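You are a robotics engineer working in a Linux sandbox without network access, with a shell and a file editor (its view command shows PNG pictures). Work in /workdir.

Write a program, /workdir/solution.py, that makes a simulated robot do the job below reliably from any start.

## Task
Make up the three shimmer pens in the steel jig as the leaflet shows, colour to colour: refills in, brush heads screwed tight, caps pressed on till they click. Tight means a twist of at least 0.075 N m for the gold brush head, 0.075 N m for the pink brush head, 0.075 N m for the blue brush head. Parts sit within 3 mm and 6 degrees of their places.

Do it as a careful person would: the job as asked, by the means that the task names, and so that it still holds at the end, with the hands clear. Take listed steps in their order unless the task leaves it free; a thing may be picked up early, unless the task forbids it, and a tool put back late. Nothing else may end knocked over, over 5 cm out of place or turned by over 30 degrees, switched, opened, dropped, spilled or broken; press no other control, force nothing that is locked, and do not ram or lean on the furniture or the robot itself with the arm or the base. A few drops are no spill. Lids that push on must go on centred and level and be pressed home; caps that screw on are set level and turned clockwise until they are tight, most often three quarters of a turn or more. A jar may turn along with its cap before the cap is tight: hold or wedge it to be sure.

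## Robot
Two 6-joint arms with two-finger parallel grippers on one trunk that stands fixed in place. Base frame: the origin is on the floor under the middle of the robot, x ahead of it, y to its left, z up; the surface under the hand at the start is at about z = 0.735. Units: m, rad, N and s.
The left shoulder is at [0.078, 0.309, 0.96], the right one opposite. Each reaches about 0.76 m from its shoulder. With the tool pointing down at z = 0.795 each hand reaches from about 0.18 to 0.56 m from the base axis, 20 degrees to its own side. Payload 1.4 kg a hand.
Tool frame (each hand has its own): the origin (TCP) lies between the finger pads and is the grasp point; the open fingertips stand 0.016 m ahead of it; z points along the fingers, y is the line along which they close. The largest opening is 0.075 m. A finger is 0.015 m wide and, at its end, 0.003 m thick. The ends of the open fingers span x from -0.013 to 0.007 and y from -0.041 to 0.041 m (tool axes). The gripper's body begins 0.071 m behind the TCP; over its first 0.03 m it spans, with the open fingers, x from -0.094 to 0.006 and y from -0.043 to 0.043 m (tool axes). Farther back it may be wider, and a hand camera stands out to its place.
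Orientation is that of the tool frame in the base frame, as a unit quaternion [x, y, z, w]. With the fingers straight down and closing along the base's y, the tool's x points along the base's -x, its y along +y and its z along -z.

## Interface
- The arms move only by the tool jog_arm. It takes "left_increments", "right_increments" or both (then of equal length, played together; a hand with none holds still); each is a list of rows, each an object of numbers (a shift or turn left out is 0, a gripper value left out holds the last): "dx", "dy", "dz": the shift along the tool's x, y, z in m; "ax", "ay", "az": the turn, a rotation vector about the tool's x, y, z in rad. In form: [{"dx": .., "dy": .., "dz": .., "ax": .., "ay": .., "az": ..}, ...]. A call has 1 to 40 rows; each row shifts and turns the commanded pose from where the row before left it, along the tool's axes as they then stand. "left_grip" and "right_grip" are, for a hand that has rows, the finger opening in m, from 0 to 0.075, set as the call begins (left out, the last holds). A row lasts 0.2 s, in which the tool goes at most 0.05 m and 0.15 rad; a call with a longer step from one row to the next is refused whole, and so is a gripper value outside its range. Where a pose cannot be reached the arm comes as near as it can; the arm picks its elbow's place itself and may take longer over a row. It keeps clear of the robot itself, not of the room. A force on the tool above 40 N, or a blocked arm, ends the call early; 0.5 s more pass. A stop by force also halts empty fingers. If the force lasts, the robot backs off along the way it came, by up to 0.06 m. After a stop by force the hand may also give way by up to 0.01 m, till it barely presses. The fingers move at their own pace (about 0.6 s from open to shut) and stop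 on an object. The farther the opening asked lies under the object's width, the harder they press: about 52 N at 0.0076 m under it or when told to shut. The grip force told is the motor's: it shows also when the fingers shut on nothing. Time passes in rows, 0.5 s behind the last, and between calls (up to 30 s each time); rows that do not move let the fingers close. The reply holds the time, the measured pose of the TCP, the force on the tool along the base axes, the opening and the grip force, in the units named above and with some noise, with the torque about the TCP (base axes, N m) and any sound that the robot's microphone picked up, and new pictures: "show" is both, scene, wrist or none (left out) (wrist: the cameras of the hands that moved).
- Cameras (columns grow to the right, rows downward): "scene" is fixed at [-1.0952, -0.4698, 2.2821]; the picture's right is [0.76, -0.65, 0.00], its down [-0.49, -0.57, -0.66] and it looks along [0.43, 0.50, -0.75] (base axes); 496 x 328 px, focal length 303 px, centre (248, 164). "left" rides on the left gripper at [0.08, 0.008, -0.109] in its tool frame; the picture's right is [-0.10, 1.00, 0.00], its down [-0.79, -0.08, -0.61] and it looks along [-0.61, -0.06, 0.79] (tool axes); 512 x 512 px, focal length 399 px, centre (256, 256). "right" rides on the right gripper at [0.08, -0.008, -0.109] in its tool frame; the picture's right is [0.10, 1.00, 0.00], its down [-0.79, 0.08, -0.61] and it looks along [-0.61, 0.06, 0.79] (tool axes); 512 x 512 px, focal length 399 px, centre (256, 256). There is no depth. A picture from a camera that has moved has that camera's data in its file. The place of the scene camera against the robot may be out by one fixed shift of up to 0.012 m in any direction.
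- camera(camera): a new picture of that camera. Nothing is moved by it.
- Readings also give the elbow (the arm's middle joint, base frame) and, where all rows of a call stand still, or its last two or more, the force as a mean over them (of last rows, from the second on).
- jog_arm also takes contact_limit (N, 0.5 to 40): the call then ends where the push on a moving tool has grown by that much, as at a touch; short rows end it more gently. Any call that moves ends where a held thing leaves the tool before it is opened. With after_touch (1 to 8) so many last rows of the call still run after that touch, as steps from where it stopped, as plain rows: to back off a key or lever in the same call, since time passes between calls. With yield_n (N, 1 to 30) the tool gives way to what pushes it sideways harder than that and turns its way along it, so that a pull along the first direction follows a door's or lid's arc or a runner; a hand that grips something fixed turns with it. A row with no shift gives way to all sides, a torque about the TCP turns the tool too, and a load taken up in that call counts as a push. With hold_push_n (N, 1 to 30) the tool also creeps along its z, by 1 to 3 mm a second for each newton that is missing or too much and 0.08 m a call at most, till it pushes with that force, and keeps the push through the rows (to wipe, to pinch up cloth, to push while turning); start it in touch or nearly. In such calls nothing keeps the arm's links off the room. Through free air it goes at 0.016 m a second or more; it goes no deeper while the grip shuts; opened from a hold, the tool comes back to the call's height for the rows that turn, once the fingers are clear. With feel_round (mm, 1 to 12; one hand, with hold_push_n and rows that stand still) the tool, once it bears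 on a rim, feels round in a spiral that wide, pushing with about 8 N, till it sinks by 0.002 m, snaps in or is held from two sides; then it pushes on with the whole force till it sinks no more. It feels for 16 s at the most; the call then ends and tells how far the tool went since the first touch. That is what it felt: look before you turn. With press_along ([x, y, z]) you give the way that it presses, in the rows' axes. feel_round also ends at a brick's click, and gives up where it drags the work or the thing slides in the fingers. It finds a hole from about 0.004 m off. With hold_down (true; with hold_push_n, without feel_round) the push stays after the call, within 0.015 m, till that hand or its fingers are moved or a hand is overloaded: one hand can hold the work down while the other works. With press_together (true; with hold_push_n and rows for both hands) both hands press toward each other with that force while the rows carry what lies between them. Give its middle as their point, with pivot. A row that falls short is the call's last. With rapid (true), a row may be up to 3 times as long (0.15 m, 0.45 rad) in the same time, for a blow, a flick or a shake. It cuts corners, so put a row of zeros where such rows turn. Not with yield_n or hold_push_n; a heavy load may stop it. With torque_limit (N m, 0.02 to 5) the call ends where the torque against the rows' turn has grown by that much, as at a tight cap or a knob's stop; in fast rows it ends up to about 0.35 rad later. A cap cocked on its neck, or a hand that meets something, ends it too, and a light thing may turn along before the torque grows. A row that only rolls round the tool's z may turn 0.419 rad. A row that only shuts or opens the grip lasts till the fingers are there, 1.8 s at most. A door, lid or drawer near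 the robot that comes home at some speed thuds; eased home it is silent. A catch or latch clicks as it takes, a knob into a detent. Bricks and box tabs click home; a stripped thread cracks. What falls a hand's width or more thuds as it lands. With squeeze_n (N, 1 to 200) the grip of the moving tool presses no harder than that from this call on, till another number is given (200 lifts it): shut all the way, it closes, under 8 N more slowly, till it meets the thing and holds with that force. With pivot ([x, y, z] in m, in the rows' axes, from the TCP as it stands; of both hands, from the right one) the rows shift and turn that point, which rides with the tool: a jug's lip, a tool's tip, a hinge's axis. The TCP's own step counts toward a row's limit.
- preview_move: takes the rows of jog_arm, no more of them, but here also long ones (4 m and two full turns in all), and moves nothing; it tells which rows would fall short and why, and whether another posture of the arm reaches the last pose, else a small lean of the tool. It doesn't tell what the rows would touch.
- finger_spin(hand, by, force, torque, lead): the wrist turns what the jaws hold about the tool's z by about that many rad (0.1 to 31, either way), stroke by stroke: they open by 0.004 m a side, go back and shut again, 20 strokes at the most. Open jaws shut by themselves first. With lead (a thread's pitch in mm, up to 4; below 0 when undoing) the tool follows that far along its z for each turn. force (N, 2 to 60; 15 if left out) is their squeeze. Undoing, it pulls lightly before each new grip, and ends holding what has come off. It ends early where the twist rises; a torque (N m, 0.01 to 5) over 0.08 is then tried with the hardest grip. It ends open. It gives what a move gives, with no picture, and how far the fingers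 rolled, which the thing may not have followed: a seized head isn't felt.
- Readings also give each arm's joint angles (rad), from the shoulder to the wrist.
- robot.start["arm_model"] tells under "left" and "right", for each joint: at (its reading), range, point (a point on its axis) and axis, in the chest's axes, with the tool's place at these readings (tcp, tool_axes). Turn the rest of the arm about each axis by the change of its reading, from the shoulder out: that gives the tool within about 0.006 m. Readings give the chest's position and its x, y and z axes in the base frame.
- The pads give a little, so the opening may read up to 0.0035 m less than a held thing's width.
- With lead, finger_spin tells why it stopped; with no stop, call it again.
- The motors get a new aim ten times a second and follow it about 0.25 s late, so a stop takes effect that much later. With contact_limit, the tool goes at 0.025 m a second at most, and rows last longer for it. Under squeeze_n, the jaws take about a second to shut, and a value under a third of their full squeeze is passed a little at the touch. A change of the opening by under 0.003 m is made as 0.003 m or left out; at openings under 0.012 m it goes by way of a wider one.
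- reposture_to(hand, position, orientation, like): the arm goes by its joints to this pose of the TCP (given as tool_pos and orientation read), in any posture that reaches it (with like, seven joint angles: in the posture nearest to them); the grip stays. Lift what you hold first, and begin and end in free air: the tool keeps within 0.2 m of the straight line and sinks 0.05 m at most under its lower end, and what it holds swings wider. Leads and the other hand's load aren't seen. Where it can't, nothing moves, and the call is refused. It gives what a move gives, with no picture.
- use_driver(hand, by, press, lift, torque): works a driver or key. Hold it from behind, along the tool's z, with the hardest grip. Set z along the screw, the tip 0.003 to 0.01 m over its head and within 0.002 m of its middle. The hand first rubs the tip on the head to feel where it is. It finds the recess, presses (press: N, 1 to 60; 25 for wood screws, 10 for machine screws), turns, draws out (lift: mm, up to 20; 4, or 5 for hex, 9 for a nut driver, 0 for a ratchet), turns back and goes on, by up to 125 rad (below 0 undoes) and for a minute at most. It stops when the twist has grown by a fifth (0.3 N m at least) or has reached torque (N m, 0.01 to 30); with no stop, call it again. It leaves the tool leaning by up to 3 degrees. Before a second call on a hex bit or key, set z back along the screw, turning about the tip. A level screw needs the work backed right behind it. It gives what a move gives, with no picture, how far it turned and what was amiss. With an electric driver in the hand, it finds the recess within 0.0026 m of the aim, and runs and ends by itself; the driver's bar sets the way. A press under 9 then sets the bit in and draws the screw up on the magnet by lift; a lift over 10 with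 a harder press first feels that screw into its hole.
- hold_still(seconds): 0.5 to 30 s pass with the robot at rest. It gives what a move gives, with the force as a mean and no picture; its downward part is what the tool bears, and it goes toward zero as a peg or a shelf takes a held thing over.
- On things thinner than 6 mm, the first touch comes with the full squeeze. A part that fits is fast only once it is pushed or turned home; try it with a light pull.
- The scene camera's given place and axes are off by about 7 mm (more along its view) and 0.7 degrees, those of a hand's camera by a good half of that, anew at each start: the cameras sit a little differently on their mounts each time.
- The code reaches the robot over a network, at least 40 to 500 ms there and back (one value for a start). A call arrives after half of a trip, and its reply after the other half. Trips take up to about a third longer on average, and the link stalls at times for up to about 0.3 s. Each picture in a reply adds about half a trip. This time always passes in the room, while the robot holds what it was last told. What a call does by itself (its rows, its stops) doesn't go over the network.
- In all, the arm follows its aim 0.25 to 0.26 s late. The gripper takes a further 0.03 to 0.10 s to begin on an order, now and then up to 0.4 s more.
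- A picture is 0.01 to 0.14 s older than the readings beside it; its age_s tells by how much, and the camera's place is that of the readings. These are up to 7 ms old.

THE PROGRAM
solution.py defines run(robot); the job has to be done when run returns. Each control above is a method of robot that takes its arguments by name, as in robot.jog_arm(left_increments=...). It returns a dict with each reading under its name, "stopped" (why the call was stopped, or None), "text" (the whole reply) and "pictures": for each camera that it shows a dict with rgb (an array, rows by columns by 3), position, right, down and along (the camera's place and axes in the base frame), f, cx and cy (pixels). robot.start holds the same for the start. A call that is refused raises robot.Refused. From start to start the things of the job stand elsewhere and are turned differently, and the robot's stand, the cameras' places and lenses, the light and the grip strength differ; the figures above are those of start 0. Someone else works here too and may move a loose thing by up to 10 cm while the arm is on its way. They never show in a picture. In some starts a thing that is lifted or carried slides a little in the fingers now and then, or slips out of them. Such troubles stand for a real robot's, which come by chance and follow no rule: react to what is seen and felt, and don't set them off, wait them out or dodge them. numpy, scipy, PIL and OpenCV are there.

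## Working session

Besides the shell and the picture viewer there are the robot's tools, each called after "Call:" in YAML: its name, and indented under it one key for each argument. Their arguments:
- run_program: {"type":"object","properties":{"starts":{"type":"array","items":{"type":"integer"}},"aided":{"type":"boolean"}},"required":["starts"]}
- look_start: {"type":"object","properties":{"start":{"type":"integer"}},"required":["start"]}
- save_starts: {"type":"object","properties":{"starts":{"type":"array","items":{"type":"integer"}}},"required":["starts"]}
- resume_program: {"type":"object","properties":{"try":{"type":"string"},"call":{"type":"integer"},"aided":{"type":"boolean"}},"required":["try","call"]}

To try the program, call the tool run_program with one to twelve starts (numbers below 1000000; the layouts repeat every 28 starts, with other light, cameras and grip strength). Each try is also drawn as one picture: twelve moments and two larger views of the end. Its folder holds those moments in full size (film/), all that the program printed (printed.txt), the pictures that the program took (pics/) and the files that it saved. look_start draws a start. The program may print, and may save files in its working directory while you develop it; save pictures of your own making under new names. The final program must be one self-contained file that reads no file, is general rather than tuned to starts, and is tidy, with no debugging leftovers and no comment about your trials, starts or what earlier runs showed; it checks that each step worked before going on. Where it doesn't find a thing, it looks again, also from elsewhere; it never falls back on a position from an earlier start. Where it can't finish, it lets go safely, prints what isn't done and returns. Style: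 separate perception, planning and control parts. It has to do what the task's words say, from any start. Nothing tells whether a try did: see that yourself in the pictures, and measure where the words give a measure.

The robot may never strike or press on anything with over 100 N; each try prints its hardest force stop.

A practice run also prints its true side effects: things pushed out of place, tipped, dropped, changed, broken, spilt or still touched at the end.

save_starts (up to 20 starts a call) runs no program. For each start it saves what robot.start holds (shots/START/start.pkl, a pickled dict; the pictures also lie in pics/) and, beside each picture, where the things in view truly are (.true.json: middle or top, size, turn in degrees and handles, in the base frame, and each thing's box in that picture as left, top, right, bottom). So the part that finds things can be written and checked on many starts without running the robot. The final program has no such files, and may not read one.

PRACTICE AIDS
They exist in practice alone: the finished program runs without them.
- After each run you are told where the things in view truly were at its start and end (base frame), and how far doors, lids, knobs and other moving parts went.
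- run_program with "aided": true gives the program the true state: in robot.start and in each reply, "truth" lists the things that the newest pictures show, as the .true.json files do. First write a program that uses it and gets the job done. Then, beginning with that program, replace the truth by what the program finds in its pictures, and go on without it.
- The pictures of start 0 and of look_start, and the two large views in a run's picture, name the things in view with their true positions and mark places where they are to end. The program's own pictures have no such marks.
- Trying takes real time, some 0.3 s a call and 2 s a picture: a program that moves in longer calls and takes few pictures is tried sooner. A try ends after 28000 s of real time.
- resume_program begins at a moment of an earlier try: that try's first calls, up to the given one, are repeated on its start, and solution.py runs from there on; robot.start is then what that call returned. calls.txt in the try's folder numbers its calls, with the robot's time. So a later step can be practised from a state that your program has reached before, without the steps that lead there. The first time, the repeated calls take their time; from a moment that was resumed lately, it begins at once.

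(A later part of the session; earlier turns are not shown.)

```bash
cd /workdir; cat dev/src/04*; cat dev/t71.py
```

```text
# ======================================================================================
# Perception
# ======================================================================================

MAT_RGB = np.array([104.0, 125.0, 106.0])


def sample(image, uv):
    """Bilinear values at picture points; a pixel's middle is at +0.5."""
    flat = np.asarray(uv, np.float32).reshape(-1, 2) - 0.5
    padded = np.vstack([flat, np.zeros((-len(flat) % 512, 2), np.float32)]).reshape(-1, 512, 2)
    values = cv2.remap(image, padded[..., 0], padded[..., 1], cv2.INTER_LINEAR,
                       borderMode=cv2.BORDER_REPLICATE)
    return values.reshape((-1,) + image.shape[2:])[:len(flat)].reshape(uv.shape[:-1] + image.shape[2:])


def ramp(value, low, high):
    return np.clip((value - low) / (high - low), 0, 1)


def paint_likeness(rgb, paint):
    """From 0 to 1: how much white-balanced colours look like a paint."""
    r, g, b = np.moveaxis(rgb, -1, 0)
    top = rgb.max(axis=-1) + 6
    if paint == "blue":
        like = ramp((b - r) / top, -0.12, 0.08) * ramp((b - g) / top, -0.04, 0.08)
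    elif paint == "pink":
        like = ramp((r - g) / top, 0.14, 0.28) * ramp((b - g) / top, -0.17, -0.08)
    elif paint == "gold":
        like = ramp((g - b) / top, 0.33, 0.4) * ramp((r - g) / top, -0.02, 0.08)
    elif paint == "mat":
        like = ramp((g - r) / top, 0.05, 0.1) * ramp((g - b) / top, 0.04, 0.09)
    elif paint == "dark":
        return ramp(top, 105, 70)
    elif paint == "black":
        return ramp(top, 91, 66)
    else:
        like = ramp(np.abs((b - r) / top + 0.1), 0.23, 0.15) * ramp((r - g) / top, -0.08, -0.02) * ramp(top, 60, 95)
    return like * ramp(top, 22, 40)


def rim_likeness(rgb, paint):
    """The same at a part's outline, where the gloss takes much of the gold away."""
    like = paint_likeness(rgb, paint)
    if paint != "gold":
        return like
    r, g, b = np.moveaxis(rgb, -1, 0) / (rgb.max(axis=-1) + 6)
    return 0.4 * like + 0.6 * ramp(g - b, 0.15, 0.27) * ramp(r - g, -0.06, 0.03) * ramp(rgb.max(axis=-1), 16, 34)


def picture_pose(picture):
    axes = np.column_stack([picture["right"], picture["down"], picture["along"]])
    return pose(picture["position"], Rotation.from_matrix(axes).as_matrix())


class View:
    """One hand picture with the camera's true pose in the world."""

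    def __init__(self, picture, camera):
        self.rgb = picture["rgb"].astype(np.float32)
        self.focal = picture["f"]
        self.centre = np.array([picture["cx"], picture["cy"]])
        self.size = np.array(self.rgb.shape[1::-1])
        self.camera = camera
        self.hands = []
        self.doubt = np.inf
        self._maps = {}

    @property
    def eye(self):
        return self.camera[:3, 3]

    @property
    def on_grid(self):
        return self.doubt < np.inf

    def move(self, shift):
        self.camera = shifted(self.camera, shift)
        self.hands = [(piece, shifted(where, shift)) for piece, where in self.hands]

    def project(self, points):
        local = (points - self.eye) @ self.camera[:3, :3]
        return local[..., :2] / np.maximum(local[..., 2:], 1e-3) * self.focal + self.centre

    def own_rays(self, uv):
        return np.c_[(uv - self.centre) / self.focal, np.ones(len(uv))]

    def on_plane(self, uv, z):
        rays = self.own_rays(uv) @ self.camera[:3, :3].T
        return self.eye + rays * ((z - self.eye[2]) / np.minimum(rays[:, 2:], -1e-6))

    def within(self, uv, margin=2):
        return ((uv > margin) & (uv < self.size - margin)).all(axis=-1)

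    def paint_map(self, paint):
        if paint not in self._maps:
            like = paint_likeness(cv2.GaussianBlur(self.rgb, (0, 0), 0.7), paint)
            self._maps[paint] = like.astype(np.float32)
        return self._maps[paint]

    def open_map(self):
        """1 where no hand is in the way."""
        if "open" not in self._maps:
            mask = np.ones(self.size[::-1], np.uint8)
            for piece, where in self.hands:
                points = apply(where, piece.points)
                if ((points - self.eye) @ self.camera[:3, 2]).min() > 0.01:
                    cv2.fillConvexPoly(mask, cv2.convexHull(self.project(points).astype(np.int32)), 0)
            mask[[0, -1]] = mask[:, [0, -1]] = 0
            self._maps["open"] = cv2.erode(mask, np.ones((5, 5), np.uint8)).astype(np.float32)
        return self._maps["open"]


# ---- the camera's pose from the mat's grid ----

def grid_ridges(rgb):
    """Points on thin bright lines over green, their normals, and the green beside them."""
    grey = cv2.GaussianBlur(rgb.mean(axis=2), (0, 0), 1.1)
    gx, gy = cv2.Sobel(grey, -1, 1, 0, ksize=1) / 2, cv2.Sobel(grey, -1, 0, 1, ksize=1) / 2
    xx, yy = cv2.Sobel(grey, -1, 2, 0, ksize=1), cv2.Sobel(grey, -1, 0, 2, ksize=1)
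    xy = cv2.Sobel(gx, -1, 0, 1, ksize=1) / 2
    root = np.hypot(xx - yy, 2 * xy)
    across, along = (xx + yy - root) / 2, (xx + yy + root) / 2
    ridge = (across < -1.0) & (np.abs(along) < -0.5 * across)
    ridge[:4] = ridge[-4:] = ridge[:, :4] = ridge[:, -4:] = False
    v, u = np.nonzero(ridge)
    if len(u) < 100:
        return None
    angle = np.arctan2(*[cv2.GaussianBlur(c * ridge, (0, 0), 2.2)[v, u] for c in (-2 * xy, yy - xx)]) / 2
    normal = np.c_[np.cos(angle), np.sin(angle)]
    offset = normal * (-(gx[v, u] * normal[:, 0] + gy[v, u] * normal[:, 1]) / across[v, u])[:, None]
    uv = np.c_[u, v] + 0.5 + offset
    smooth = cv2.GaussianBlur(rgb, (0, 0), 0.9)
    sides = sample(smooth, np.array([uv + 3.5 * normal, uv - 3.5 * normal]))
    r, g, b = np.moveaxis(sides, -1, 0)
    level = sides.mean(axis=2)
    keep = (((g > 1.05 * r + 2) & (g > 0.85 * b) & (g > 30)).all(axis=0) & (np.abs(offset) <= 0.55).all(axis=1)
            & (np.abs(level[0] - level[1]) < 0.8 * (grey[v, u] - level.mean(axis=0)) + 2))
    uv, normal, green = uv[keep], normal[keep], sides.mean(axis=0)[keep]
    if len(uv) < 100:
        return None
    i, j = cKDTree(uv).query_pairs(16, output_type="ndarray").T
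    alike = np.abs((normal[i] * normal[j]).sum(axis=1)) > 0.93
    i, j = np.r_[i[alike], j[alike]], np.r_[j[alike], i[alike]]
    dx, dy = (uv[j] - uv[i]).T
    for width in (2.2, 0.9):
        inside = np.abs(dx * normal[i, 0] + dy * normal[i, 1]) < width
        n, sx, sy, xx, yy, xy = [np.bincount(i, inside * term, len(uv))
                                 for term in (1.0, dx, dy, dx * dx, dy * dy, dx * dy)]
        xx, yy, xy = xx - sx * sx / (n + 1), yy - sy * sy / (n + 1), xy - sx * sy / (n + 1)
        angle = np.arctan2(2 * xy, xx - yy) / 2
        normal = np.c_[-np.sin(angle), np.cos(angle)]
    long = xx + yy > 300
    return uv[long], normal[long], green[long]


def weighted_step(jacobian, residual, weight, damping):
    weighted = (jacobian * weight[:, None]).T
    information = weighted @ jacobian + damping
    return -np.linalg.solve(information, weighted @ residual), information


def locate_on_grid(view):
    """The camera pose nearest to the view's own that fits the grid, how sure it is (m), and the
    mat's colour; or None."""
    found = grid_ridges(view.rgb)
    if found is None or len(found[0]) < 200:
        return None
    uv, normal, green = found
    rays = view.own_rays(uv)
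    planes = unit(np.cross(rays, np.c_[-normal[:, 1], normal[:, 0], np.zeros(len(uv))]))
    R, eye = view.camera[:3, :3], view.eye.copy()
    for scale in (0.2, 0.12, 0.08, 0.05, 0.03, 0.02, 0.015, 0.015):
        world = planes @ R.T
        runs = (np.abs(world[:, 1]) < np.abs(world[:, 0])).astype(int)
        miss = world[np.arange(len(runs)), runs]
        step, _ = weighted_step(np.cross(world, np.eye(3)[runs]), miss,
                                (1 + (miss / scale) ** 2) ** -2, 0.03 * np.eye(3))
        R = rot(step) @ R
    keep = (np.abs(miss) < 0.05) & (rays @ R[2] < -0.15)
    rays, runs, green = rays[keep], runs[keep], green[keep]
    if np.bincount(runs, minlength=2).min() < 40:
        return None
    crossed, index, lines = 1 - runs, np.arange(len(runs)), np.eye(3)[runs]
    world = unit(rays @ R.T)
    slope, weight = world[index, crossed] / -world[:, 2], world[:, 2] ** 4
    heights = eye[2] - MAT_Z + np.arange(-0.025, 0.025, 0.0007)
    waves = np.array([np.exp(2j * np.pi / GRID_PITCH * np.outer(heights, slope[own])) @ weight[own]
                      / weight[own].sum() for own in (crossed == 0, crossed == 1)])
    best = np.abs(waves).sum(axis=0).argmax()
    eye = np.r_[-np.angle(waves[:, best]) * GRID_PITCH / (2 * np.pi), heights[best] + MAT_Z]
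    for scale in (4, 3, 2, 1.5, 1, 0.7, 0.5, 0.4, 0.4, 0.4):
        world = rays @ R.T
        to_line = world * ((MAT_Z - eye[2]) / world[:, 2:])
        to_line[index, crossed] -= wrap((eye + to_line)[index, crossed], GRID_PITCH)
        plane = np.cross(to_line, lines)
        per_pixel = np.linalg.norm((plane @ R)[:, :2], axis=1) / view.focal
        miss = (plane * world).sum(axis=1) / per_pixel
        jacobian = np.c_[np.cross(world, lines), np.cross(world, plane)] / per_pixel[:, None]
        step, information = weighted_step(jacobian, miss, (1 + (miss / scale) ** 2) ** -2, 10 * np.eye(6))
        eye, R = eye + step[:3], rot(step[3:]) @ R
    fits = np.abs(miss) < 0.7
    if min(fits[runs == 0].mean(), fits[runs == 1].mean()) < 0.75:
        return None
    eye[:2] = view.eye[:2] + wrap(eye[:2] - view.eye[:2], GRID_PITCH)
    doubt = np.sqrt(np.trace(np.linalg.inv(information)[:3, :3]))
    return pose(eye, R), doubt, np.median(green[fits], axis=0)


# ---- fitting outlines to edges ----

# How many pixels to each side an edge is sought, round by round.
FROM_NEAR, FROM_AFAR = (7, 4, 2.5, 2), (12, 7, 4, 2.5, 2)


def find_edges(view, uv, normals, paints, reach, leeway):
    """How far along each outward normal the edge of its paint lies, and whether one was found.

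    A strong edge of another colour counts for a little, and one beyond a point's leeway for less.
    Over a long reach, those edges are preferred that one shift of the whole outline would meet.
    """
    steps = np.arange(-reach - 2.5, reach + 2.6, 0.5)
    line = uv[:, None] + steps[:, None] * normals[:, None]
    profile = np.mean([sample(view.rgb, line + k * normals[:, None, ::-1] * (-1, 1)) for k in range(-2, 3)], axis=0)
    change = profile[:, 2:] - profile[:, :-2]
    grey = change.mean(axis=2, keepdims=True)
    strength = np.sqrt(grey[..., 0] ** 2 + 1.5 * ((change - grey) ** 2).sum(axis=2))
    like = np.zeros(profile.shape[:2])
    for paint in set(paints):
        like[paints == paint] = rim_likeness(profile[paints == paint], paint)
    middle, offsets, rows = strength[:, 4:-4], steps[5:-5], np.arange(len(uv))[:, None]
    fitting = np.maximum(like[:, 1:-9], like[:, :-10]) - 0.85 * np.minimum(like[:, 9:-1], like[:, 10:])
    anyhow = 0.33 * ~np.isin(paints, ("dark", "black"))[:, None]
    peak = (middle >= strength[:, 3:-5]) & (middle >= strength[:, 5:-3])
    score = peak * np.sqrt(middle) * (anyhow + (1 - anyhow) * np.maximum(fitting, 0))
    likely = np.exp(-0.5 * (offsets / leeway[:, None]) ** 2)
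    expected, width = 0.0, reach
    if reach > 3:
        shifts = np.array(list(itertools.product(np.arange(-reach, reach + 0.1), repeat=2)))
        shifts = shifts[np.linalg.norm(shifts, axis=1) <= reach]
        votes = cv2.GaussianBlur(ramp(score, 0.6, 2.0) * likely, (9, 1), 2.2)
        votes = votes[rows, np.round(2 * (normals @ shifts.T + reach)).astype(int)]
        expected, width = normals @ shifts[votes.sum(axis=0).argmax(), :, None], 1.5 + reach / 5
    score = score * likely * np.exp(-0.5 * ((offsets - expected) / width) ** 2)
    best, around = score.argmax(axis=1)[:, None], np.arange(-2, 3)
    mass = np.maximum(strength[rows, best + 4 + around] - 0.5 * middle[rows, best], 0)
    return offsets[best[:, 0]] + 0.5 * (mass @ around) / (mass.sum(axis=1) + 1e-6), score.max(axis=1) > 0.9


def along_segments(view, starts, ends, spacing):
    """Points spaced evenly in the picture along a chain of segments, with their normals."""
    span = view.project(ends) - view.project(starts)
    lengths = np.linalg.norm(span, axis=1)
    edges = np.r_[0, np.cumsum(lengths)]
    marks = np.arange(spacing / 2, min(edges[-1], 4000), spacing)
    i = np.searchsorted(edges, marks) - 1
    share = ((marks - edges[i]) / lengths[i])[:, None]
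    return starts[i] + share * (ends[i] - starts[i]), unit(span[i] @ [[0, -1], [1, 0]])


def unhidden(view, points, blockers):
    """Which points the view shows; blockers are (piece, pose, margin)."""
    seen = view.within(view.project(points), 6)
    for piece, where, grow in blockers:
        if seen.any():
            local = inv(where)
            seen[seen] = ~piece.hides(apply(local, view.eye), apply(local, points[seen]), grow)
    return seen


def plainly_shown(view, points, solids):
    """Which points a view shows from near enough, and with room about them, to know a part there."""
    roomy = sample(cv2.erode(view.open_map(), np.ones((45, 45), np.uint8)), view.project(points)) > 0.5
    return (roomy & unhidden(view, points, [(*solid, 0.0) for solid in solids])
            & (np.linalg.norm(points - view.eye, axis=1) < 0.42))


def outline(view, piece, where, blockers):
    """Points on a piece's outline that the view can see, with their outward normals."""
    points = apply(where, piece.points)
    hull = points[cv2.convexHull(view.project(points).astype(np.float32), returnPoints=False)[:, 0]]
    points, normals = along_segments(view, hull, np.roll(hull, -1, axis=0), 2.5)
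    seen = unhidden(view, points, [b for b in blockers if b[0] is not piece or b[1] is not where])
    return points[seen], normals[seen]


@dataclass
class Fit:
    pose: np.ndarray
    count: int = 0
    asked: int = 0

    @property
    def support(self):
        """The share of the visible outline that lies on edges."""
        return self.count / max(self.asked, 1)

    def unless(self, other):
        """This fit, unless another is clearly better."""
        return other if other.count > 1.15 * self.count else self


def fit_pose(marks, views, start, spread, pivot, reaches, zoom=1e-5):
    """Move a thing from 'start' till its marks lie on edges in the views.

    marks(view, pose) lists (points, normals, paint). 'spread' says how far the thing may shift and
    turn about the pivot, along and about the world's axes, as six figures or a covariance. In each
    view it may look bolder by a little and larger by a share of 'zoom', which then tells no distance.
    """
    spread = np.asarray(spread, float)
    spread = block_diag(spread if spread.ndim == 2 else np.diag(spread ** 2),
                        np.diag(np.tile([0.12, zoom], len(views)) ** 2))
    prior, state, where = np.linalg.inv(spread), np.zeros(len(spread)), start
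    for reach in reaches:
        rows, gaps, asked = [], [], 0
        for view, own, (bold, size) in zip(views, np.eye(len(views)), state[6:].reshape(-1, 2)):
            points, normals, paints = map(np.concatenate, zip(*[(points, normals, np.full(len(points), paint))
< truncated lines 318-412 >
...our in COLOURS]
    best = None
    for places in itertools.product(*tags):
        places = np.array(places)
        middle = places.mean(axis=0)
        along = np.linalg.svd(places - middle)[2][0]
        steps = np.round((places - middle) @ along / SOCKET_PITCH)
        if sorted(steps) != [-1, 0, 1] or np.abs(middle + SOCKET_PITCH * np.outer(steps, along) - places).max() > 0.009:
            continue
        for sign in (-1, 1):
            turn = rot((azimuth(sign * along) - np.pi / 2) * Z)
            jig = Jig(pose(np.r_[middle, top] - turn @ TAG_CORNERS.mean(axis=0), turn),
                      dict(zip(COLOURS, sign * steps * SOCKET_PITCH)))
            fit = fit_jig(jig, views, [0.01, 0.01, 0.0003, 0.001, 0.001, 0.1], blockers, (14, 9, 5, 2.5, 2))
            if fit.support > 0.55 and (best is None or fit.count > best[0]):
                best = fit.count, Jig(fit.pose, jig.sockets)


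def find_mat(views):
    """The mat, as far as the views show it."""
    green, seen = plan_map(views, "mat", MAT_Z)
    green = cv2.morphologyEx(((green > 0.6) & (seen >= 1)).astype(np.uint8), cv2.MORPH_OPEN, np.ones((5, 5), np.uint8))
    extent = []
    for axis in (0, 1):
        lines = np.nonzero(green.sum(axis=1 - axis) >= 12)[0]
        extent.append(PLAN_CORNER[axis] + PLAN_STEP * (lines[[0, -1]] + (-1, 1)))
    return Mat(*np.transpose(extent))


# ---- the parts ----

def likeness(views, kind, colour, origins, axes):
    """How well parts so placed would explain the paints seen, about 0 to 1, and how much of
    them is seen, in whole views."""
    step = 1 + len(kind.heights) // 16
    heights, radii, paints = kind.heights[::step], kind.radii[::step], kind.paints[::step]
    body, count = paints == "body", len(heights)
    sideways = np.r_[-0.6 * radii, 0 * radii, 0.6 * radii, -radii - 0.003, radii + 0.003,
                     np.tile([-0.5, 0, 0.5], 2) * kind.radius]
    inside = np.arange(len(sideways)) < 3 * count
    own = np.r_[np.tile(body, 3), np.zeros(2 * count + 6, bool)]
    white = np.r_[np.zeros(count, bool), paints == "white", np.zeros(3 * count + 6, bool)]
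    groups = np.array([own, white, inside & ~own, ~inside], np.float32)
    groups[3, -6:] = 2.0
    sums, weights, shown = 0.0, 0.0, 0.0
    for view in views:
        sight = view.eye - origins - axes * kind.length / 2
        distance = np.linalg.norm(sight, axis=1, keepdims=True)
        near = np.minimum(0.3 / distance, 1.5) * ramp(distance, 0.52, 0.42)
        cosine = np.abs((unit(sight) * axes).sum(axis=1, keepdims=True))
        beyond = (0.003 + radii[[0, -1]] * cosine) / np.sqrt(np.maximum(1 - cosine ** 2, 0.1))
        along = np.hstack([np.tile(heights, (len(origins), 5)),
                           np.repeat((0, kind.length) + beyond * (-1, 1), 3, axis=1)])
        uv = view.project(origins[:, None] + along[..., None] * axes[:, None]
                          + sideways[:, None] * unit(np.cross(axes, sight))[:, None])
        racked = (axes[:, 2:] > 0.9) & (origins[:, 2:] + along < MAT_Z + 0.027) & (kind.length > 0.06)
        seen = sample(view.open_map(), uv) * near * ~racked
        like = sample(view.paint_map(colour), uv) * seen
        terms = like @ groups.T
        if white.any():
            terms[:, 1] = (sample(view.paint_map("white"), uv[:, white]) * seen[:, white]).sum(axis=1)
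        sums, weights, shown = sums + terms, weights + seen @ groups.T, shown + seen.mean(axis=1)
    shares = sums / (weights + 0.3)
    worth = np.array([1.0 - 0.15 * white.any(), 0.15, -0.25, -0.9])
    return shares @ worth, shown


def postures(kind, props):
    """How a part may rest on the floor, on a prop, or with one end on each: the height of its
    anchor, its possible axes, and for a prop the solid and how near to it the anchor has to be."""
    def sloping(*pitches):
        yaws = np.arange(0, 360, 10 if kind.length > 0.06 else 15) * DEG
        return [heading(yaw) * np.cos(pitch) + np.sin(pitch) * Z for pitch in pitches for yaw in yaws]

    lying = sloping(0.0, -NOSE_DOWN) if kind is HEAD else sloping(0.0)
    yield kind.radius, lying, None, np.inf
    yield kind.anchor, [Z, -Z][:1 + (kind is CAP)], None, np.inf
    for prop in props:
        level = apply(prop[1], prop[0].points)[:, 2].max() - MAT_Z
        yield level + kind.radius, lying, prop, 0.005
        yield level + kind.anchor, [Z, -Z], prop, 0.001
        for share in (1.0, 0.7) if kind.length > 0.06 else ():
            pitch = np.arcsin(level / (share * kind.length))
            yield kind.radius + level / share / 2, sloping(pitch, -pitch), prop, kind.length / 2


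def guesses(views, kind, colour, mat, props, around, count):
    """The likeliest ways in which a part may lie or stand, within (place, radius) if given."""
    origins, axes = [], []
    for height, ways, prop, near in postures(kind, props):
        thin = 1 + (len(ways) > 2)
        cells = np.argwhere(plan_map(views, colour, MAT_Z + height)[0][::thin, ::thin] > 0.45) * thin
        places = PLAN_CORNER + PLAN_STEP * cells
        places = np.c_[places, mat.floor(places)][places[:, 0] < mat.high[0]]
        if around:
            places = places[np.linalg.norm((places - around[0])[:, :2], axis=1) < around[1]]
        if prop:
            places = places[distance_to([prop], places + 0.005 * Z) < near]
        origins += [places + height * Z - kind.anchor * way for way in ways]
        axes += [np.tile(way, (len(places), 1)) for way in ways]
    origins, axes = np.vstack(origins), np.vstack(axes)
    if not len(origins):
        return []
    score, shown = np.hstack([likeness(views, kind, colour, origins[i:i + 4000], axes[i:i + 4000])
                              for i in range(0, len(origins), 4000)])
    score, found = score * ramp(shown, -0.4, min(1.2, 0.5 * len(views))), []
    while len(found) < count and score.max() > 0.3:
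        i = score.argmax()
        found.append(Part(kind, colour, axis_pose(origins[i], axes[i])))
        score[(np.linalg.norm(origins - origins[i], axis=1) < 0.025) & (axes @ axes[i] > 0.7)] = 0
    return found


def free_spread(part, shift, rise, tilt, spin=0.15):
    """How far a part may be off: round ones cannot be seen to turn about their axis."""
    along = np.outer(part.axis, part.axis)
    spread = np.diag(np.r_[shift, shift, rise, 0, 0, 0] ** 2)
    spread[3:, 3:] = tilt ** 2 * (np.eye(3) - along) + (spin if part.kind.sides == 6 else 1e-4) ** 2 * along
    return spread


def resting_spread(part, shift, turn):
    """The same for a part at rest, whose height and slope a single view would only spoil."""
    return free_spread(part, shift, 0.0005, 0.01) if part.upright else [shift, shift, 0.0001, 0.002, 0.002, turn]


def band_evidence(views, cap):
    """From -1 to 1: whether a cap shows its metal band near the end where it should be, not the other."""
    heights = np.arange(-0.012, CAP.length + 0.0121, 0.001)
    sums, weight = np.zeros((2, len(heights))), np.zeros(len(heights))
    for view in views:
        sight = view.eye - cap.middle
        side = np.cross(cap.axis, unit(sight))
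        angles = np.linspace(-0.9, 0.9, 7)[:, None]
        ring = CAP.radius * (np.cos(angles) * np.cross(unit(side), cap.axis) + np.sin(angles) * unit(side))
        uv = view.project(cap.at(heights[:, None])[:, None] + ring)
        seen = sample(view.open_map(), uv) * (side @ side) * (0.2 / np.linalg.norm(sight)) ** 2
        sums += [(sample(view.paint_map(paint), uv) * seen).sum(axis=1) for paint in (cap.colour, "metal")]
        weight += seen.sum(axis=1)
    body, metal = sums / (weight + 0.5)

    def band(body, metal):
        return ((np.minimum(body[7:], body[:-7] + 0.6 * metal[3:-4]) - body[3:-4])[:24]).max()
    return band(body, metal) - band(body[::-1], metal[::-1])


def presence(views, part):
    """About 0 to 1: how surely the views show a part where it is thought to be."""
    score, shown = likeness(views, part.kind, part.colour, part.pose[None, :3, 3], part.axis[None])
    return score[0] * ramp(shown[0], -0.4, min(1.2, 0.5 * len(views)))


def likeliest(views, part, pivot, turns, shifts):
    """Of all these turns about a pivot and these shifts, what the views make of a part."""
    turns, shifts = np.moveaxis(list(itertools.product(turns, shifts)), 1, 0)
    rotations = Rotation.from_rotvec(turns.copy())
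    origins = pivot + rotations.apply(part.at(0) - pivot) + shifts
    score = likeness(views, part.kind, part.colour, origins, rotations.apply(part.axis.copy()))[0]
    best = np.argmax(score - 0.1 * np.linalg.norm(turns, axis=1) - 3 * np.linalg.norm(shifts, axis=1))
    return Part(part.kind, part.colour, shifted(turned(part.pose, turns[best], pivot), shifts[best]))


def find_in_hand(views, part, tool):
    """A part that may have slid and tipped between the fingers."""
    closing, pinch = tool[:3, 1], part.at((apply(tool, 0.008 * Z) - part.at(0)) @ part.axis)
    shifts = [0.002 * (i * part.axis + j * np.cross(part.axis, closing)) for i in range(-8, 9) for j in range(-4, 5)]
    return likeliest(views, part, pinch, np.outer(np.arange(-32, 33, 4) * DEG, closing), shifts)


def fit_in_hand(part, views, tool, opening, blockers, sunk=False):
    """Fit a held part: it lies midway between the pads and along them, but may slide and tip there.

    The opening tells whether a barrel is held by its flats or by its corners.
    Once its lower end has sunk out of sight, the views cannot tell how far it has slid lengthwise.
    """
    closing = tool[:3, 1]
    level = turned(part.pose, swing(part.axis, part.axis - closing * (part.axis @ closing)), part.at(0))
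    part = Part(part.kind, part.colour, shifted(level, closing * ((tool[:3, 3] - part.at(0)) @ closing)))
    across, aside = np.outer(closing, closing), np.cross(closing, part.axis)
    part.square_to(closing if opening < 2 * part.kind.radius + 0.001 else aside)
    spread = block_diag(0.0025 ** 2 * (np.eye(3) - 0.9 * across - 0.9995 * sunk * np.outer(part.axis, part.axis)),
                        0.05 ** 2 * across + 0.012 ** 2 * np.outer(aside, aside) + 1e-6 * np.eye(3))
    return fit_part(part, views, spread, blockers, (10, 5, 2.5, 2), part.at(0))


def find_perched(views, part):
    """A part that may have stuck, cocked or proud, on the way to its place."""
    turns = np.array(list(itertools.product(range(-30, 31, 6), range(-30, 31, 6), [0]))) * DEG
    shifts = np.array(list(itertools.product((-3, 0, 3), (-3, 0, 3), (-3, 0, 3, 6, 10, 15, 20)))) / 1000
    return likeliest(views, part, part.at(0), turns, shifts)


def best_spin(part, views, blockers):
    """A six-sided part turned about its axis to have its edges where the views show steps in its shading."""
    if part.kind.sides != 6:
        return part
    outward = np.array([heading(angle * DEG) for angle in range(0, 360, 2)]) @ part.pose[:3, :3].T
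    points = part.at(np.arange(0.008, 0.074, 0.003)[:, None, None]) + part.kind.profile[0][1][0][1] * outward
    votes = np.zeros(len(outward))
    for view in views:
        hiding = [(*solid, 0.001) for solid in list(blockers) + view.hands]
        seen = unhidden(view, points.reshape(-1, 3), hiding).reshape(points.shape[:2])
        shade = np.log(sample(view.rgb, view.project(points)) + 20)
        step = ((np.roll(shade, 2, axis=1) - np.roll(shade, -2, axis=1)) * seen[..., None]).mean(axis=0)
        sight = view.eye - part.middle
        facing = outward @ unit(sight - part.axis * (sight @ part.axis))
        votes += np.sqrt(np.linalg.norm(step, axis=1)) * ramp(facing, 0.55, 0.8) / np.linalg.norm(sight) ** 2
    spin = wrap(2 * DEG * votes.reshape(6, -1).sum(axis=0).argmax(), 60 * DEG)
    return Part(part.kind, part.colour, part.pose @ pose(rotation=rot(spin * Z)))


def sightings(views, kind, colour, mat, blockers, around, props):
    """The places where a part may be, as (quality, part), the best first."""
    found = []
    for part in guesses(views, kind, colour, mat, props, around, 4):
        useful = [view for view in views if sample(view.open_map(), view.project(part.middle[None]))[0] > 0.5]
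        useful = sorted(useful, key=lambda view: np.linalg.norm(view.eye - part.middle))[:4]
        for shift, rise, reaches in ((0.004, 0.0003, FROM_AFAR), (0.002, 0.002, FROM_NEAR)):
            part = best_spin(part, useful, blockers)
            fit = fit_part(part, useful, free_spread(part, shift, rise, 40 * shift, 0.03), blockers, reaches)
            part.pose = fit.pose
        balls = part.balls()
        propped = (distance_to(props, balls[:, :3]) - balls[:, 3]).min() < 0.005
        grounded = ((propped or abs(part.bottom - mat.floor(part.middle)) < 0.008)
                    and distance_to(blockers, balls[:, :3]).min() > 0)
        banded = 0.15 * (band_evidence(useful, part) - 0.3) if kind is CAP else 0.0
        found.append(((presence(views, part) * (0.5 + 0.5 * fit.support) + banded) * grounded, part))
    return sorted(found, key=lambda sighting: -sighting[0])


def overlap(one, other):
    a, b = one.balls(), other.balls()
    return (np.linalg.norm(a[:, None, :3] - b[:, :3], axis=2) < 0.6 * (a[:, 3:] + b[:, 3])).any()


def find_parts(views, kinds, colour, mat, known, blockers, around, props):
    """The parts of one colour that best explain the views together, beside those known."""
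    options = [[(quality, part) for quality, part in sightings(views, kind, colour, mat, blockers, around, props)
                if quality > 0.36 and not any(overlap(part, other) for other in known)] + [(0.25, None)]
               for kind in kinds]
    trace('options', colour, [[(round(float(q), 2), p and (p.middle[:2] * 1e3).round().tolist()) for q, p in o[:-1]] for o in options])  # DEV
    fitting = [choice for choice in itertools.product(*options)
               if not any(a and b and overlap(a, b) for (_, a), (_, b) in itertools.combinations(choice, 2))]
    return [part for _, part in max(fitting, key=lambda choice: sum(q for q, _ in choice)) if part]

from du import *
run='/workdir/runs/046_start125'
for f in sorted(glob.glob(run+'/pics/*_right.png'))[1:]:
    p=loadpic(f); rgb=p['rgb'].astype('f4'); r=grid_ridges(rgb)
    print(f[-13:],None if r is None else len(r[0]),np.median(rgb[20:150,150:350].reshape(-1,3),axis=0))
T=[]
for f in glob.glob('/workdir/runs/0[34]*_start*/state_survey.pkl'):
    try:
        j=load_state(f)
    except Exception as e: continue
    for a in j.rig.arms: T.append((f.split('/')[3].split('start')[1],a.side,*np.median(a.tints,axis=0)))
T={t[:2]:t[2:] for t in T}; A=np.array(list(T.values())); print(len(A))
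print('bright',np.percentile(A[:,1],[0,5,50,95,100]))
print('r/g',np.percentile(A[:,0]/A[:,1],[0,1,5,25,50,75,95,99,100])); print('b/g',np.percentile(A[:,2]/A[:,1],[0,1,5,25,50,75,95,99,100]))
print(sorted((round(v[0]/v[1],2),round(v[2]/v[1],2),k) for k,v in T.items())[-6:]); print(sorted((round(v[0]/v[1],2),round(v[2]/v[1],2),k) for k,v in T.items())[:4])
```

```bash
cd /workdir; cat dev/src/07*; cat dev/src/08*
```

```text
# ======================================================================================
# Control
# ======================================================================================

class Trouble(Exception):
    """A step did not work."""


def jog_row(A, B):
    return dict(zip(("dx", "dy", "dz", "ax", "ay", "az"), map(float, to_twist(inv(A) @ B))))


class Arm:
    """One arm, steered by its joints: each is a soft spring with friction, so its aim has to
    lead it by a lag that depends on its load and on the way it goes."""
    FRICTION = np.array([0.006, -0.002, 0.008, 0.010, 0.0106, 0.011])
    FRICTION_BY_LEVER = np.array([0.0, 0.063, 0.022, 0.066, 0.073, 0.0])
    SAG = np.array([0.0, 0.0034, -0.0054, 0.001, 0.0, 0.0])
    SAG_BY_LEVER = np.array([0.0, 0.018, -0.017, 0.052, 0.176, 0.0])
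    SLIDING = np.array([0.5, 1.0, 1.0, 1.0, 1.0, 1.0])
    GAP_WEIGHT = np.array([1.0, 1.0, 0.6, 0.02, 0.02, 0.02])
    KICK = np.array([2.0, 1.5, 1.35, 1.3, 1.45, 1.25])
    KICK_SCATTER = np.array([0.002, 0.0007, 0.0008, 0.0008, 0.0005, 0.0005])

    def __init__(self, rig, side):
        start = rig.robot.start
        self.rig, self.side = rig, side
        self.chain = Chain(start["arm_model"][side], np.round(start["chest position"], 2))
        self.calibration = Calibration(self.chain)
        self.aim = self.chain.rest.copy()
        self.kick = np.zeros((3, 6))
        self.tints = []
        self.load = None
        self.read(start)
        self.mount = inv(self.chain.forward(self.q)) @ picture_pose(start["pictures"][side])

    def read(self, reply):
        """Join the coarse joint readings and the fine tool reading."""
        q = np.array(reply[self.side + "_joint angles"])[JOINTS]
        tool = pose(reply[self.side + "_tool_pos"], Rotation.from_quat(reply[self.side + "_orientation"]).as_matrix())
        weight = np.r_[[12.0] * 3, [1.0] * 3]
        jacobian = self.chain.jacobian(q) * weight[:, None]
        self.q = q + np.linalg.solve(jacobian.T @ jacobian + np.eye(6),
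                                     jacobian.T @ (pose_gap(self.chain.forward(q), tool) * weight))
        self.opening = reply[self.side + "_gripper_width"]
        self.torque = np.array(reply[self.side + "_ft_torque"])

    @property
    def tool(self):
        return self.calibration.tool(self.q, self.aim - self.q)

    @property
    def holding(self):
        return self.load is not None and self.opening > self.load.kind.radius

    def stands_as(self, view):
        """Take the tool to be where its own camera's newest view has been placed."""
        self.calibration.pin(self.q, self.aim - self.q, view.camera @ inv(self.mount))

    def sag_and_friction(self, q):
        """The lead at which the joints rest easy, and how much more makes them slide."""
        lever = self.chain.jacobian(q, Calibration.HAND_MIDDLE)[2]
        return self.SAG + self.SAG_BY_LEVER * lever, self.FRICTION + self.FRICTION_BY_LEVER * np.abs(lever)

    def easy_aim(self, q):
        return q + self.sag_and_friction(q)[0]

    def push_lead(self, q, point, force):
        """The lead that makes a point of the tool push down so hard."""
        return -force * self.chain.jacobian(q, point)[2] / STIFFNESS

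    def send(self, aims, opening=None, rests=0, **options):
        """Lead the joints' aim through a list of angles."""
        rows = []
        for last, aim in zip([self.aim] + aims, aims):
            gap = pose_gap(self.chain.forward(last), self.chain.forward(aim))
            count = int(max(np.linalg.norm(gap[:3]) / 0.035, np.linalg.norm(gap[3:]) / 0.11,
                            np.abs(aim - last).max() / 0.11)) + 1
            poses = [self.chain.forward(q) for q in np.linspace(last, aim, count + 1)]
            rows += [jog_row(A, B) for A, B in zip(poses, poses[1:])]
        rows += [{"dx": 0.0}] * rests
        if opening is not None:
            options[self.side + "_grip"] = float(opening)
        for first in range(0, len(rows), 40):
            stopped = self.rig.call("jog_arm", **{self.side + "_increments": rows[first:first + 40]}, **options)
            if stopped:
                self.take_aim()
                raise Trouble(f"the {self.side} arm was {stopped}")
        self.aim = ([self.aim] + aims)[-1].copy()
        if self.load and not self.holding:
            raise Trouble(f"the {self.load} left the fingers")

    def take_aim(self):
        """Set the aim outright to where the arm stands; rows alone let it drift."""
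        aim = np.clip(self.easy_aim(self.q), *self.chain.limits.T)
        tool = self.chain.forward(aim)
        if not self.rig.call("reposture_to", hand=self.side, position=tool[:3, 3].tolist(),
                             orientation=Rotation.from_matrix(tool[:3, :3]).as_quat().tolist(),
                             like=np.insert(aim, 2, 0.0).tolist()):
            self.aim = aim

    def relax(self):
        self.send([self.easy_aim(self.q)])

    def drive(self, path, opening=None, point=None, force=0.0):
        """Run through joint readings in one go, a point of the tool pushing down so hard."""
        def aim_at(q, way):
            sag, friction = self.sag_and_friction(q)
            return q + sag + way * friction * self.SLIDING + (self.push_lead(q, point, force) if force else 0.0)

        self.kick *= 0.5
        ways = np.clip(np.diff([self.q] + path, axis=0) / 0.004, -1, 1)
        self.send([aim_at(self.q, ways[0])] + [aim_at(q, way) for q, way in zip(path, ways)], opening)

    def follow(self, path, opening=None):
        self.drive(path, opening)
        self.relax()

    def slide(self, tool, step=0.006):
        """Take the tool straight to a pose, so far in each row."""
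        path = line(self, self.tool, tool, step)
        if path is None:
            raise Trouble(f"the {self.side} arm cannot go straight there")
        self.follow(path)

    def grip(self, opening, squeeze=20.0):
        self.send([], opening, rests=3, squeeze_n=float(squeeze))

    def nudge(self, gap, point, within):
        """Close a small gap at a point of the tool. A steady lead would make a joint stick and
        then jump, so each gets a short kick, whose strength is learnt from what the last ones did."""
        effect = self.chain.jacobian(self.q, point) * self.GAP_WEIGHT[:, None]
        step = fewest_turns(effect, gap * self.GAP_WEIGHT, self.KICK_SCATTER, within / 2)
        sag, friction = self.sag_and_friction(self.q)
        way, before, joints = np.sign(step).astype(int), self.q, np.arange(6)
        strength = self.KICK * friction + self.kick[way, joints] + 2.0 * np.minimum(np.abs(step), 0.012)
        self.send([before + sag + way * strength, before + sag])
        short = way * (step - (self.q - before))
        self.kick[way, joints] += np.clip(1.3 * short, -0.3 * friction, 0.2 * friction)
        self.kick = np.minimum(self.kick, 0.8 * friction)

    def settle(self, tool, point=(0, 0, 0), within=0.001, tries=6, under=np.inf):
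        """Bring a point of the tool to its place by the readings: by slides while they help, then by nudges.

        A point that has got so far 'under' its place is left there.
        """
        before_slide = np.inf
        for _ in range(tries):
            gap = pose_gap(self.tool @ pose(point), tool @ pose(point))
            miss = np.linalg.norm(gap * self.GAP_WEIGHT)
            if miss < within or gap[2] > under:
                break
            if 0.005 < miss < 0.8 * before_slide:
                before_slide = miss
                self.slide(tool, 0.003)
            else:
                self.nudge(gap, point, within)

    def dipping(self, point, depth):
        """The shift of a point of the tool that sinks so deep by the shoulder alone."""
        way = self.chain.jacobian(self.q, point)[:3, 1]
        return way * depth / -way[2]

    def dip(self, point, depth):
        """Lower a point of the tool by the shoulder alone: the other joints stick, so its way is known."""
        turn = np.eye(6)[1] * depth / -self.chain.jacobian(self.q, point)[2, 1]
        sag, friction = self.sag_and_friction(self.q)
        start = self.q + sag + np.sign(turn) * friction
        self.send([start + turn * share for share in (0.2, 0.6, 1.0, 1.2)])
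        self.relax()


class Rig:
    """The robot with both arms, their cameras and its microphone."""

    def __init__(self, robot):
        self.robot = robot
        self.arms = [Arm(self, "left"), Arm(self, "right")]
        self.left, self.right = self.arms
        self.clicks = 0

    def other(self, arm):
        return self.right if arm is self.left else self.left

    def call(self, name, **arguments):
        """Make a move; gives why it was refused or stopped, or None."""
        try:
            reply = getattr(self.robot, name)(**arguments)
        except self.robot.Refused as refusal:
            trace('REFUSED', name, refusal)  # DEV
            return f"refused: {refusal}"
        self.reply = reply  # DEV
        for arm in self.arms:
            arm.read(reply)
        self.clicks += any(sound in str(reply.get("heard")) for sound in ("snap", "click"))
        return reply["stopped"]

    def picture(self, arm):
        return self.robot.camera(camera=arm.side)["pictures"][arm.side]

    def look(self, arm):
        """A new view from a hand. Where it shows the grid, the arm's model learns from it."""
        view = View(self.picture(arm), arm.tool @ arm.mount)
        tint = np.median(arm.tints, axis=0) if arm.tints else np.ones(3)
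        view.rgb /= tint
        found = locate_on_grid(view)
        if found:
            camera, doubt, colour = found
            seen = arm.calibration.learn(arm.q, arm.aim - arm.q, camera @ inv(arm.mount), doubt)
            if seen is not None:
                view.camera, view.doubt = seen @ arm.mount, doubt
                if len(arm.tints) < 7:
                    arm.tints.append(tint * colour / MAT_RGB)
                    view.rgb *= tint / np.median(arm.tints, axis=0)
        view.hands = [solid for each in self.arms for solid in hand_solids(each.tool, each.opening)]
        logview(view, arm)  # DEV
        return view
# ======================================================================================
# Keeping track of the desk
# ======================================================================================

SHOWN = 0.52
SIBLINGS = {BARREL: (BARREL, REFILL), REFILL: (BARREL, REFILL), HEAD: (HEAD, CAP), CAP: (HEAD, CAP)}


class PenMoved(Trouble):
    """The jig, or the pen in it, is not where it was."""


class Bench:
    """What is known of the desk, and the looking and moving that keeps it up to date."""
    # Views of one arm's half of the desk: ahead of and beside the jig, the turn and the slope.
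    SWEEP = ((0.1, 0.17, 0.6, 50), (-0.1, 0.17, -0.6, 72), (0.02, 0.23, 0.0, 55),
             (-0.12, 0.36, -0.4, 72), (0.1, 0.35, -0.6, 50))
    # Views of the desk's middle, so far ahead: how far to the arm's own side, the turn and the slope.
    AHEAD = 0.52
    MIDDLE = ((0.13, 0.0, 60), (0.06, 0.3, 53), (0.0, -0.3, 47), (-0.04, 0.3, 42),
              (0.2, 0.3, 55), (-0.1, 0.0, 40), (0.08, -0.4, 62), (0.0, 0.0, 55))

    def __init__(self, rig):
        self.rig = rig
        self.mat = Mat(np.array([0.2, -1.0]), np.array([0.76, 1.0]))
        self.jig = None
        self.parts = {}
        self.last_seen = {}
        self.pens = {}
        self.joined = set()
        self.racks = [(box((0.25, 0.8), (-0.8, 0.8), (0.7, 0.85)), np.eye(4))]

    def things(self, *skip):
        return [part for part in [*self.parts.values(), *self.pens.values()] if part not in skip]

    def loose(self, kind):
        return [part for part in self.parts.values() if part.kind is kind]

    def solids(self):
        leaflet = (BACKDROP, pose((self.mat.high[0] + 0.012, 0, MAT_Z)))
        return self.racks + [leaflet] + (self.jig.solids() if self.jig else [])

    def space(self, *skip, others=(), give=0.0):
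        return Space(self.mat, self.things(*skip), self.solids(), others, give)

    def space_for(self, arm):
        other = self.rig.other(arm)
        return self.space(others=[(other, other.q, other.opening)])

    def blockers(self, *skip):
        return self.solids() + [solid for part in self.things(*skip) for solid in part.solids()]

    def nearest_arms(self, place):
        return sorted(self.rig.arms, key=lambda arm: np.linalg.norm(place - arm.chain.points[0]))

    def pen_point(self, colour, height):
        """The point so high over a socket's floor, along the pen if there is one."""
        pen = self.pens.get(colour)
        return apply(pen.pose if pen else self.jig.socket(colour), height * Z)

    def near_pen(self, colour, place):
        return np.linalg.norm((place - self.pen_point(colour, 0.05))[:2]) < 0.025

    def sits(self, part):
        """Whether a part is on its pen or in its socket, as far down as it goes by its own weight."""
        fitting = FITTINGS[part.kind]
        miss = part.at(0) - self.pen_point(part.colour, fitting.rest)
        return (part.axis[2] > np.cos(7 * DEG) and np.linalg.norm(miss[:2]) < 0.003
                and fitting.home - fitting.rest - 0.004 < miss[2] < 0.0028)

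    def forget(self, part):
        """Keep no more of a part than where to begin looking for it."""
        self.parts.pop((part.kind, part.colour), None)
        self.last_seen[part.kind, part.colour] = part.middle

    def join(self, kind, colour):
        """Count a part as one with its pen from now on."""
        part = self.parts.pop((kind, colour))
        self.pens[colour] = Part(FITTINGS[kind].pen, colour, self.pens.get(colour, part).pose)
        self.joined.add((kind, colour))

    # ---- moving about ----

    def travel(self, arm, q, opening=None):
        widest = max(arm.opening, opening or 0)
        stops = None if q is None else route(arm, arm.q, q, self.space_for(arm), widest, arm.load)
        if stops is None:
            raise Trouble(f"there is no clear way for the {arm.side} arm")
        arm.follow(stops, opening)
        arm.take_aim()

    def park(self, arm):
        q = np.r_[0.1 * np.sign(arm.chain.points[0, 1]), 0.1, 1.6, 1.2, arm.chain.rest[4], 0.0]
        if np.abs(arm.q - q).max() > 0.1:
            self.travel(arm, q)

    def look_at(self, arm, point, turn=0.0, slope=55 * DEG, distance=0.32, hiding=()):
        """A view of a point, turned so far from the arm's own bearing: a list of one or none."""
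        bearing = azimuth(point - arm.chain.points[0]) + turn
        balls = np.array([np.r_[point + rise * Z, 0.012] for rise in (-0.006, 0.006)])
        q = plan_view(arm, balls, self.space_for(arm), about(bearing), slope, distance, hiding)
        if q is None:
            return []
        self.travel(arm, q, OPEN)
        return [self.rig.look(arm)]

    def look_closely(self, point, slope, distance):
        """Two views of a point from well apart, by the nearer arm."""
        arm = self.nearest_arms(point)[0]
        self.park(self.rig.other(arm))
        hiding = self.jig.solids() + [solid for colour, pen in self.pens.items() if not self.near_pen(colour, point)
                                      for solid in pen.solids()]
        slope += 30 * DEG * ramp(np.linalg.norm((point - arm.chain.points[0])[:2]), 0.3, 0.15)
        return [view for turn in (0.55, -0.55) for view in self.look_at(arm, point, turn, slope, distance, hiding)]

    def watch(self, arm, tools):
        """Bring the other hand's camera to where it sees, across this hand's own view, how its load
        meets the pen; the first of the tool poses that it will pass has the load at the mouth."""
        eye, load, pen = self.rig.other(arm), arm.load.moved(tools[0]), self.pens.get(arm.load.colour)
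        readings = [q for q in map(arm.calibration.joints, tools) if q is not None] + [arm.q]
        space = self.space(others=[(arm, q, STYLES[load.kind].opening) for q in readings])
        balls = np.vstack([part.balls() for part in (load, pen) if part])
        balls = balls[np.abs(balls[:, 2] - load.at(0)[2]) < 0.04]
        hiding = hand_solids(tools[0], arm.opening) + [solid for part in self.things(pen) for solid in part.solids()]
        bearings = across(azimuth(tools[0][:3, 1]) - np.pi / 2)
        self.travel(eye, plan_view(eye, balls, space, bearings, 30 * DEG, 0.22, hiding), OPEN)

    # ---- finding things ----

    def learn_mount(self, arm):
        """Find how the camera sits on the hand, from the fingers that it sees."""
        side = np.sign(arm.chain.points[0, 1])
        for y, slope in ((0.15, 60), (0.05, 50), (0.25, 68)):
            ahead = np.array([(self.AHEAD, y * side, MAT_Z, 0.0)])
            self.travel(arm, plan_view(arm, ahead, self.space(), about(-0.3 * side), slope * DEG, 0.33))
            shots = []
            for opening in (0.035, OPEN):
                arm.grip(opening)
                shots.append((self.rig.picture(arm), arm.opening))
            mount, support = fit_mount(shots, arm.mount)
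            trace('mount', arm.side, support)  # DEV
            if support > 0.6:
                arm.mount = mount
                return
        raise Trouble(f"the {arm.side} camera does not show its fingers clearly")

    def look_for_jig(self, arm):
        """The jig as one arm's camera finds it, and the views taken for that."""
        side, views = np.sign(arm.chain.points[0, 1]), []
        for count, (y, turn, slope) in enumerate(self.MIDDLE, 1):
            ahead = np.array([self.AHEAD, y * side, MAT_Z])
            views += [view for view in self.look_at(arm, ahead, turn * side, slope * DEG) if view.on_grid]
            jig = find_jig(views) if count >= 4 and len(views) >= 2 else None
            if jig:
                return jig, views
        raise Trouble("the jig is not to be seen")

    def sweep(self, arm):
        side, centre = np.sign(arm.chain.points[0, 1]), self.jig.pose[:3, 3]
        return [view for x, y, turn, slope in self.SWEEP
                for view in self.look_at(arm, centre + (x, y * side, -JIG_HEIGHT), turn * side, slope * DEG)]

    def note(self, views, kinds, colour, around=None):
        """Look for the loose ones among these parts in some views, and record what is found."""
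        kinds = [kind for kind in kinds if (kind, colour) not in self.joined]
        known = [part for part in self.things() if part.colour == colour and part.kind not in kinds]
        props = self.jig.solids() + self.racks if around else []
        found = find_parts(views, kinds, colour, self.mat, known, self.jig.solids(), around, props) if views else []
        for other in list(self.parts.values()):
            if any(overlap(part, other) for part in found):
                self.forget(other)
        self.parts.update({(part.kind, colour): part for part in found})
        return {part.kind: part for part in found}

    def survey(self):
        """Calibrate both arms on one and the same grid, and find the jig, the mat and the parts."""
        halves = []
        for arm in self.rig.arms:
            self.learn_mount(arm)
            jig, views = self.look_for_jig(arm)
            if halves:
                cells = np.round((self.jig.pose - jig.pose)[:3, 3] / GRID_PITCH) * GRID_PITCH
                arm.calibration.move_world(cells)
                for view in views:
                    view.move(cells)
                trace('jig', cells, (self.jig.pose - jig.pose)[:3, 3] * 1e3)  # DEV
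            else:
                self.jig = jig
            halves.append(views + self.sweep(arm))
            self.park(arm)
        self.mat = find_mat(halves[0] + halves[1])
        for kinds, order in (((BARREL, REFILL), halves), ((HEAD, CAP), halves[::-1])):
            for colour, views in itertools.product(COLOURS, order):
                missing = [kind for kind in kinds if (kind, colour) not in self.parts]
                if missing:
                    self.note(views, missing, colour)
        self.racks = [rack for kind in RACKS for rack in racks_under(self.loose(kind))]
        case('survey', halves[0] + halves[1], None, self)  # DEV

    def find(self, kind, colour, place):
        """Look for a part closely where it should be and where its like is, then all over the desk."""
        others = [part.middle for (other, hue), part in self.parts.items()
                  if hue == colour and other is not kind and other in SIBLINGS[kind]]
        for spot in itertools.chain([] if place is None else [place], others, self.glimpses(kind, colour, place)):
            spot = np.r_[spot[:2], min(spot[2], MAT_Z + 0.04)]
            views = self.look_closely(spot, 55 * DEG, 0.23)
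            case('find', views, Part(kind, colour, pose(spot)), self)  # DEV
            part = self.note(views, SIBLINGS[kind], colour, (spot, max(0.04, 0.8 * kind.length))).get(kind)
            for v in views: shot(v, 'find', [part] if part else [], spot)  # DEV
            if part:
                return part
            self.parts.pop((kind, colour), None)
        raise Trouble(f"the {colour} {kind.name} is not to be seen")

    def glimpses(self, kind, colour, place):
        """View the desk bit by bit, outward from a place, and give each spot where a part seems to be."""
        middle = self.jig.pose[:3, 3]
        unseen = np.array(list(itertools.product(np.arange(0.2, self.mat.high[0], 0.03),
                                                 middle[1] + np.arange(-0.54, 0.55, 0.03), [MAT_Z + 0.012])))
        unseen = unseen[distance_to(self.solids(), unseen) > 0.005]
        unseen = unseen[np.argsort(np.linalg.norm(unseen - (middle if place is None else place), axis=1))]
        while len(unseen):
            spot = unseen[np.linalg.norm(unseen - unseen[0], axis=1) < 0.1].mean(axis=0)
            views = self.look_closely(spot, 58 * DEG, 0.32)
            case('scan', views, Part(kind, colour, pose(spot)), self)  # DEV
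            part = self.note(views, SIBLINGS[kind], colour, (spot, 0.25)).get(kind)
            trace('scan', spot * 1e3, len(unseen), [v.on_grid for v in views], part and part.middle * 1e3)  # DEV
            if part:
                yield part.middle
            left = np.linalg.norm(unseen - unseen[0], axis=1) > 0.05
            for view in views:
                left &= ~plainly_shown(view, unseen, self.jig.solids())
            unseen = unseen[left]

    def find_jig_again(self, arm):
        """See where the jig stands now; its pens have gone with it."""
        jig = self.look_for_jig(arm)[0]
        by = jig.socket(COLOURS[0]) @ inv(self.jig.socket(COLOURS[0]))
        for pen in self.pens.values():
            pen.pose = by @ pen.pose
        self.jig = jig

    # ---- looking at the pens ----

    def follow_pen(self, colour, views, hiding):
        """Follow a pen as it rocks in its socket, and shift each view sideways till it has the pen's
        top in its place."""
        pen = self.pens.get(colour)
        hiding = [solid for solid in self.blockers(pen) + hiding if pen or solid[0] is not JIG_BLOCK]
        thing, top = (pen, pen.kind.length * Z) if pen else (self.jig, self.jig.sockets[colour] * Y)
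        if pen:
            pen.pose = pose(pen.at(0), self.jig.pose[:3, :3])

        def fit_in(some, shifts, tilt, height):
            turns = np.diag([tilt, tilt, 0.03] if pen else [0.001, 0.001, tilt / 10]) ** 2
            spread = block_diag(shifts, turns)
            if pen is None:
                return fit_jig(self.jig, some, spread, hiding)
            return fit_part(pen, some, spread, hiding, FROM_AFAR, pen.at(height))

        sure = [view for view in views if view.doubt < 0.0004]
        fit = fit_in(sure, np.diag([0.0005, 0.0005, 0.0002]) ** 2, 0.015, 0.01)
        self.note_ = ['%.2f' % fit.support]  # DEV
        if fit.support > SHOWN:
            thing.pose = fit.pose
        supports = []
        for view in views:
            sight = unit(apply(thing.pose, top) - view.eye)
            level = unit(np.cross(sight, Z))
            ways = np.array([level, 0.45 * np.cross(sight, level), 0.1 * sight]) * (0.001 if view in sure else 0.003)
            fit = fit_in([view], ways.T @ ways, 0.015, top[2])
            self.note_.append('%.2f/%d d%.2f' % (fit.support, fit.count, view.doubt * 1e3) + str(apply(thing.pose, top) * 1e3 - apply(fit.pose, top) * 1e3))  # DEV
            if fit.asked >= 20:
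                supports.append(fit.support)
            if fit.asked >= 20 and fit.support > SHOWN:
                view.move(apply(thing.pose, top) - apply(fit.pose, top))
        if min(supports, default=1) < SHOWN:
            for v in views: shot(v, 'pen?', [pen] if pen else [], self.pen_point(colour, 0.05))  # DEV
            raise PenMoved(f"the place of the {colour} pen is not as it was")

    def see_on_pen(self, kind, colour, views):
        """A part as the views show it on its pen or in its socket, seated or not; or None."""
        base = self.pens[colour].pose if colour in self.pens else self.jig.socket(colour)
        part = Part(kind, colour, base @ pose(FITTINGS[kind].rest * Z))
        self.forget(part)
        if not views:
            return None
        case('rest', views, part, self)  # DEV
        self.follow_pen(colour, views, part.solids() if kind is not REFILL else [])
        part.pose = shifted(part.pose, self.pen_point(colour, FITTINGS[kind].rest) - part.at(0))
        blockers, reaches = self.blockers(), (9, 5, 2.5, 2)
        fit = fit_part(part, views, free_spread(part, 0.0006, 0.003, 0.02, 0.03), blockers, reaches)
        if fit.support < 0.75:
            perched = find_perched(views, part)
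            other = fit_part(perched, views, free_spread(perched, 0.002, 0.003, 0.06), blockers, reaches)
            trace(' perched %.2f' % other.support, other.count, 'plain %.2f' % fit.support, fit.count)  # DEV
            fit = fit.unless(other) if other.support > fit.support + 0.1 else fit
        part.pose = fit.pose
        trace(' rest', self.note_, '%.2f' % fit.support, fit.count, (part.at(0) - self.pen_point(colour, FITTINGS[kind].rest)) * 1e3, part.axis)  # DEV
        for v in views: shot(v, 'rest', [part], part.at(0.7 * kind.length))  # DEV
        if fit.support < 0.55 or fit.count < 12:
            return None
        self.parts[kind, colour] = part
        return part
```

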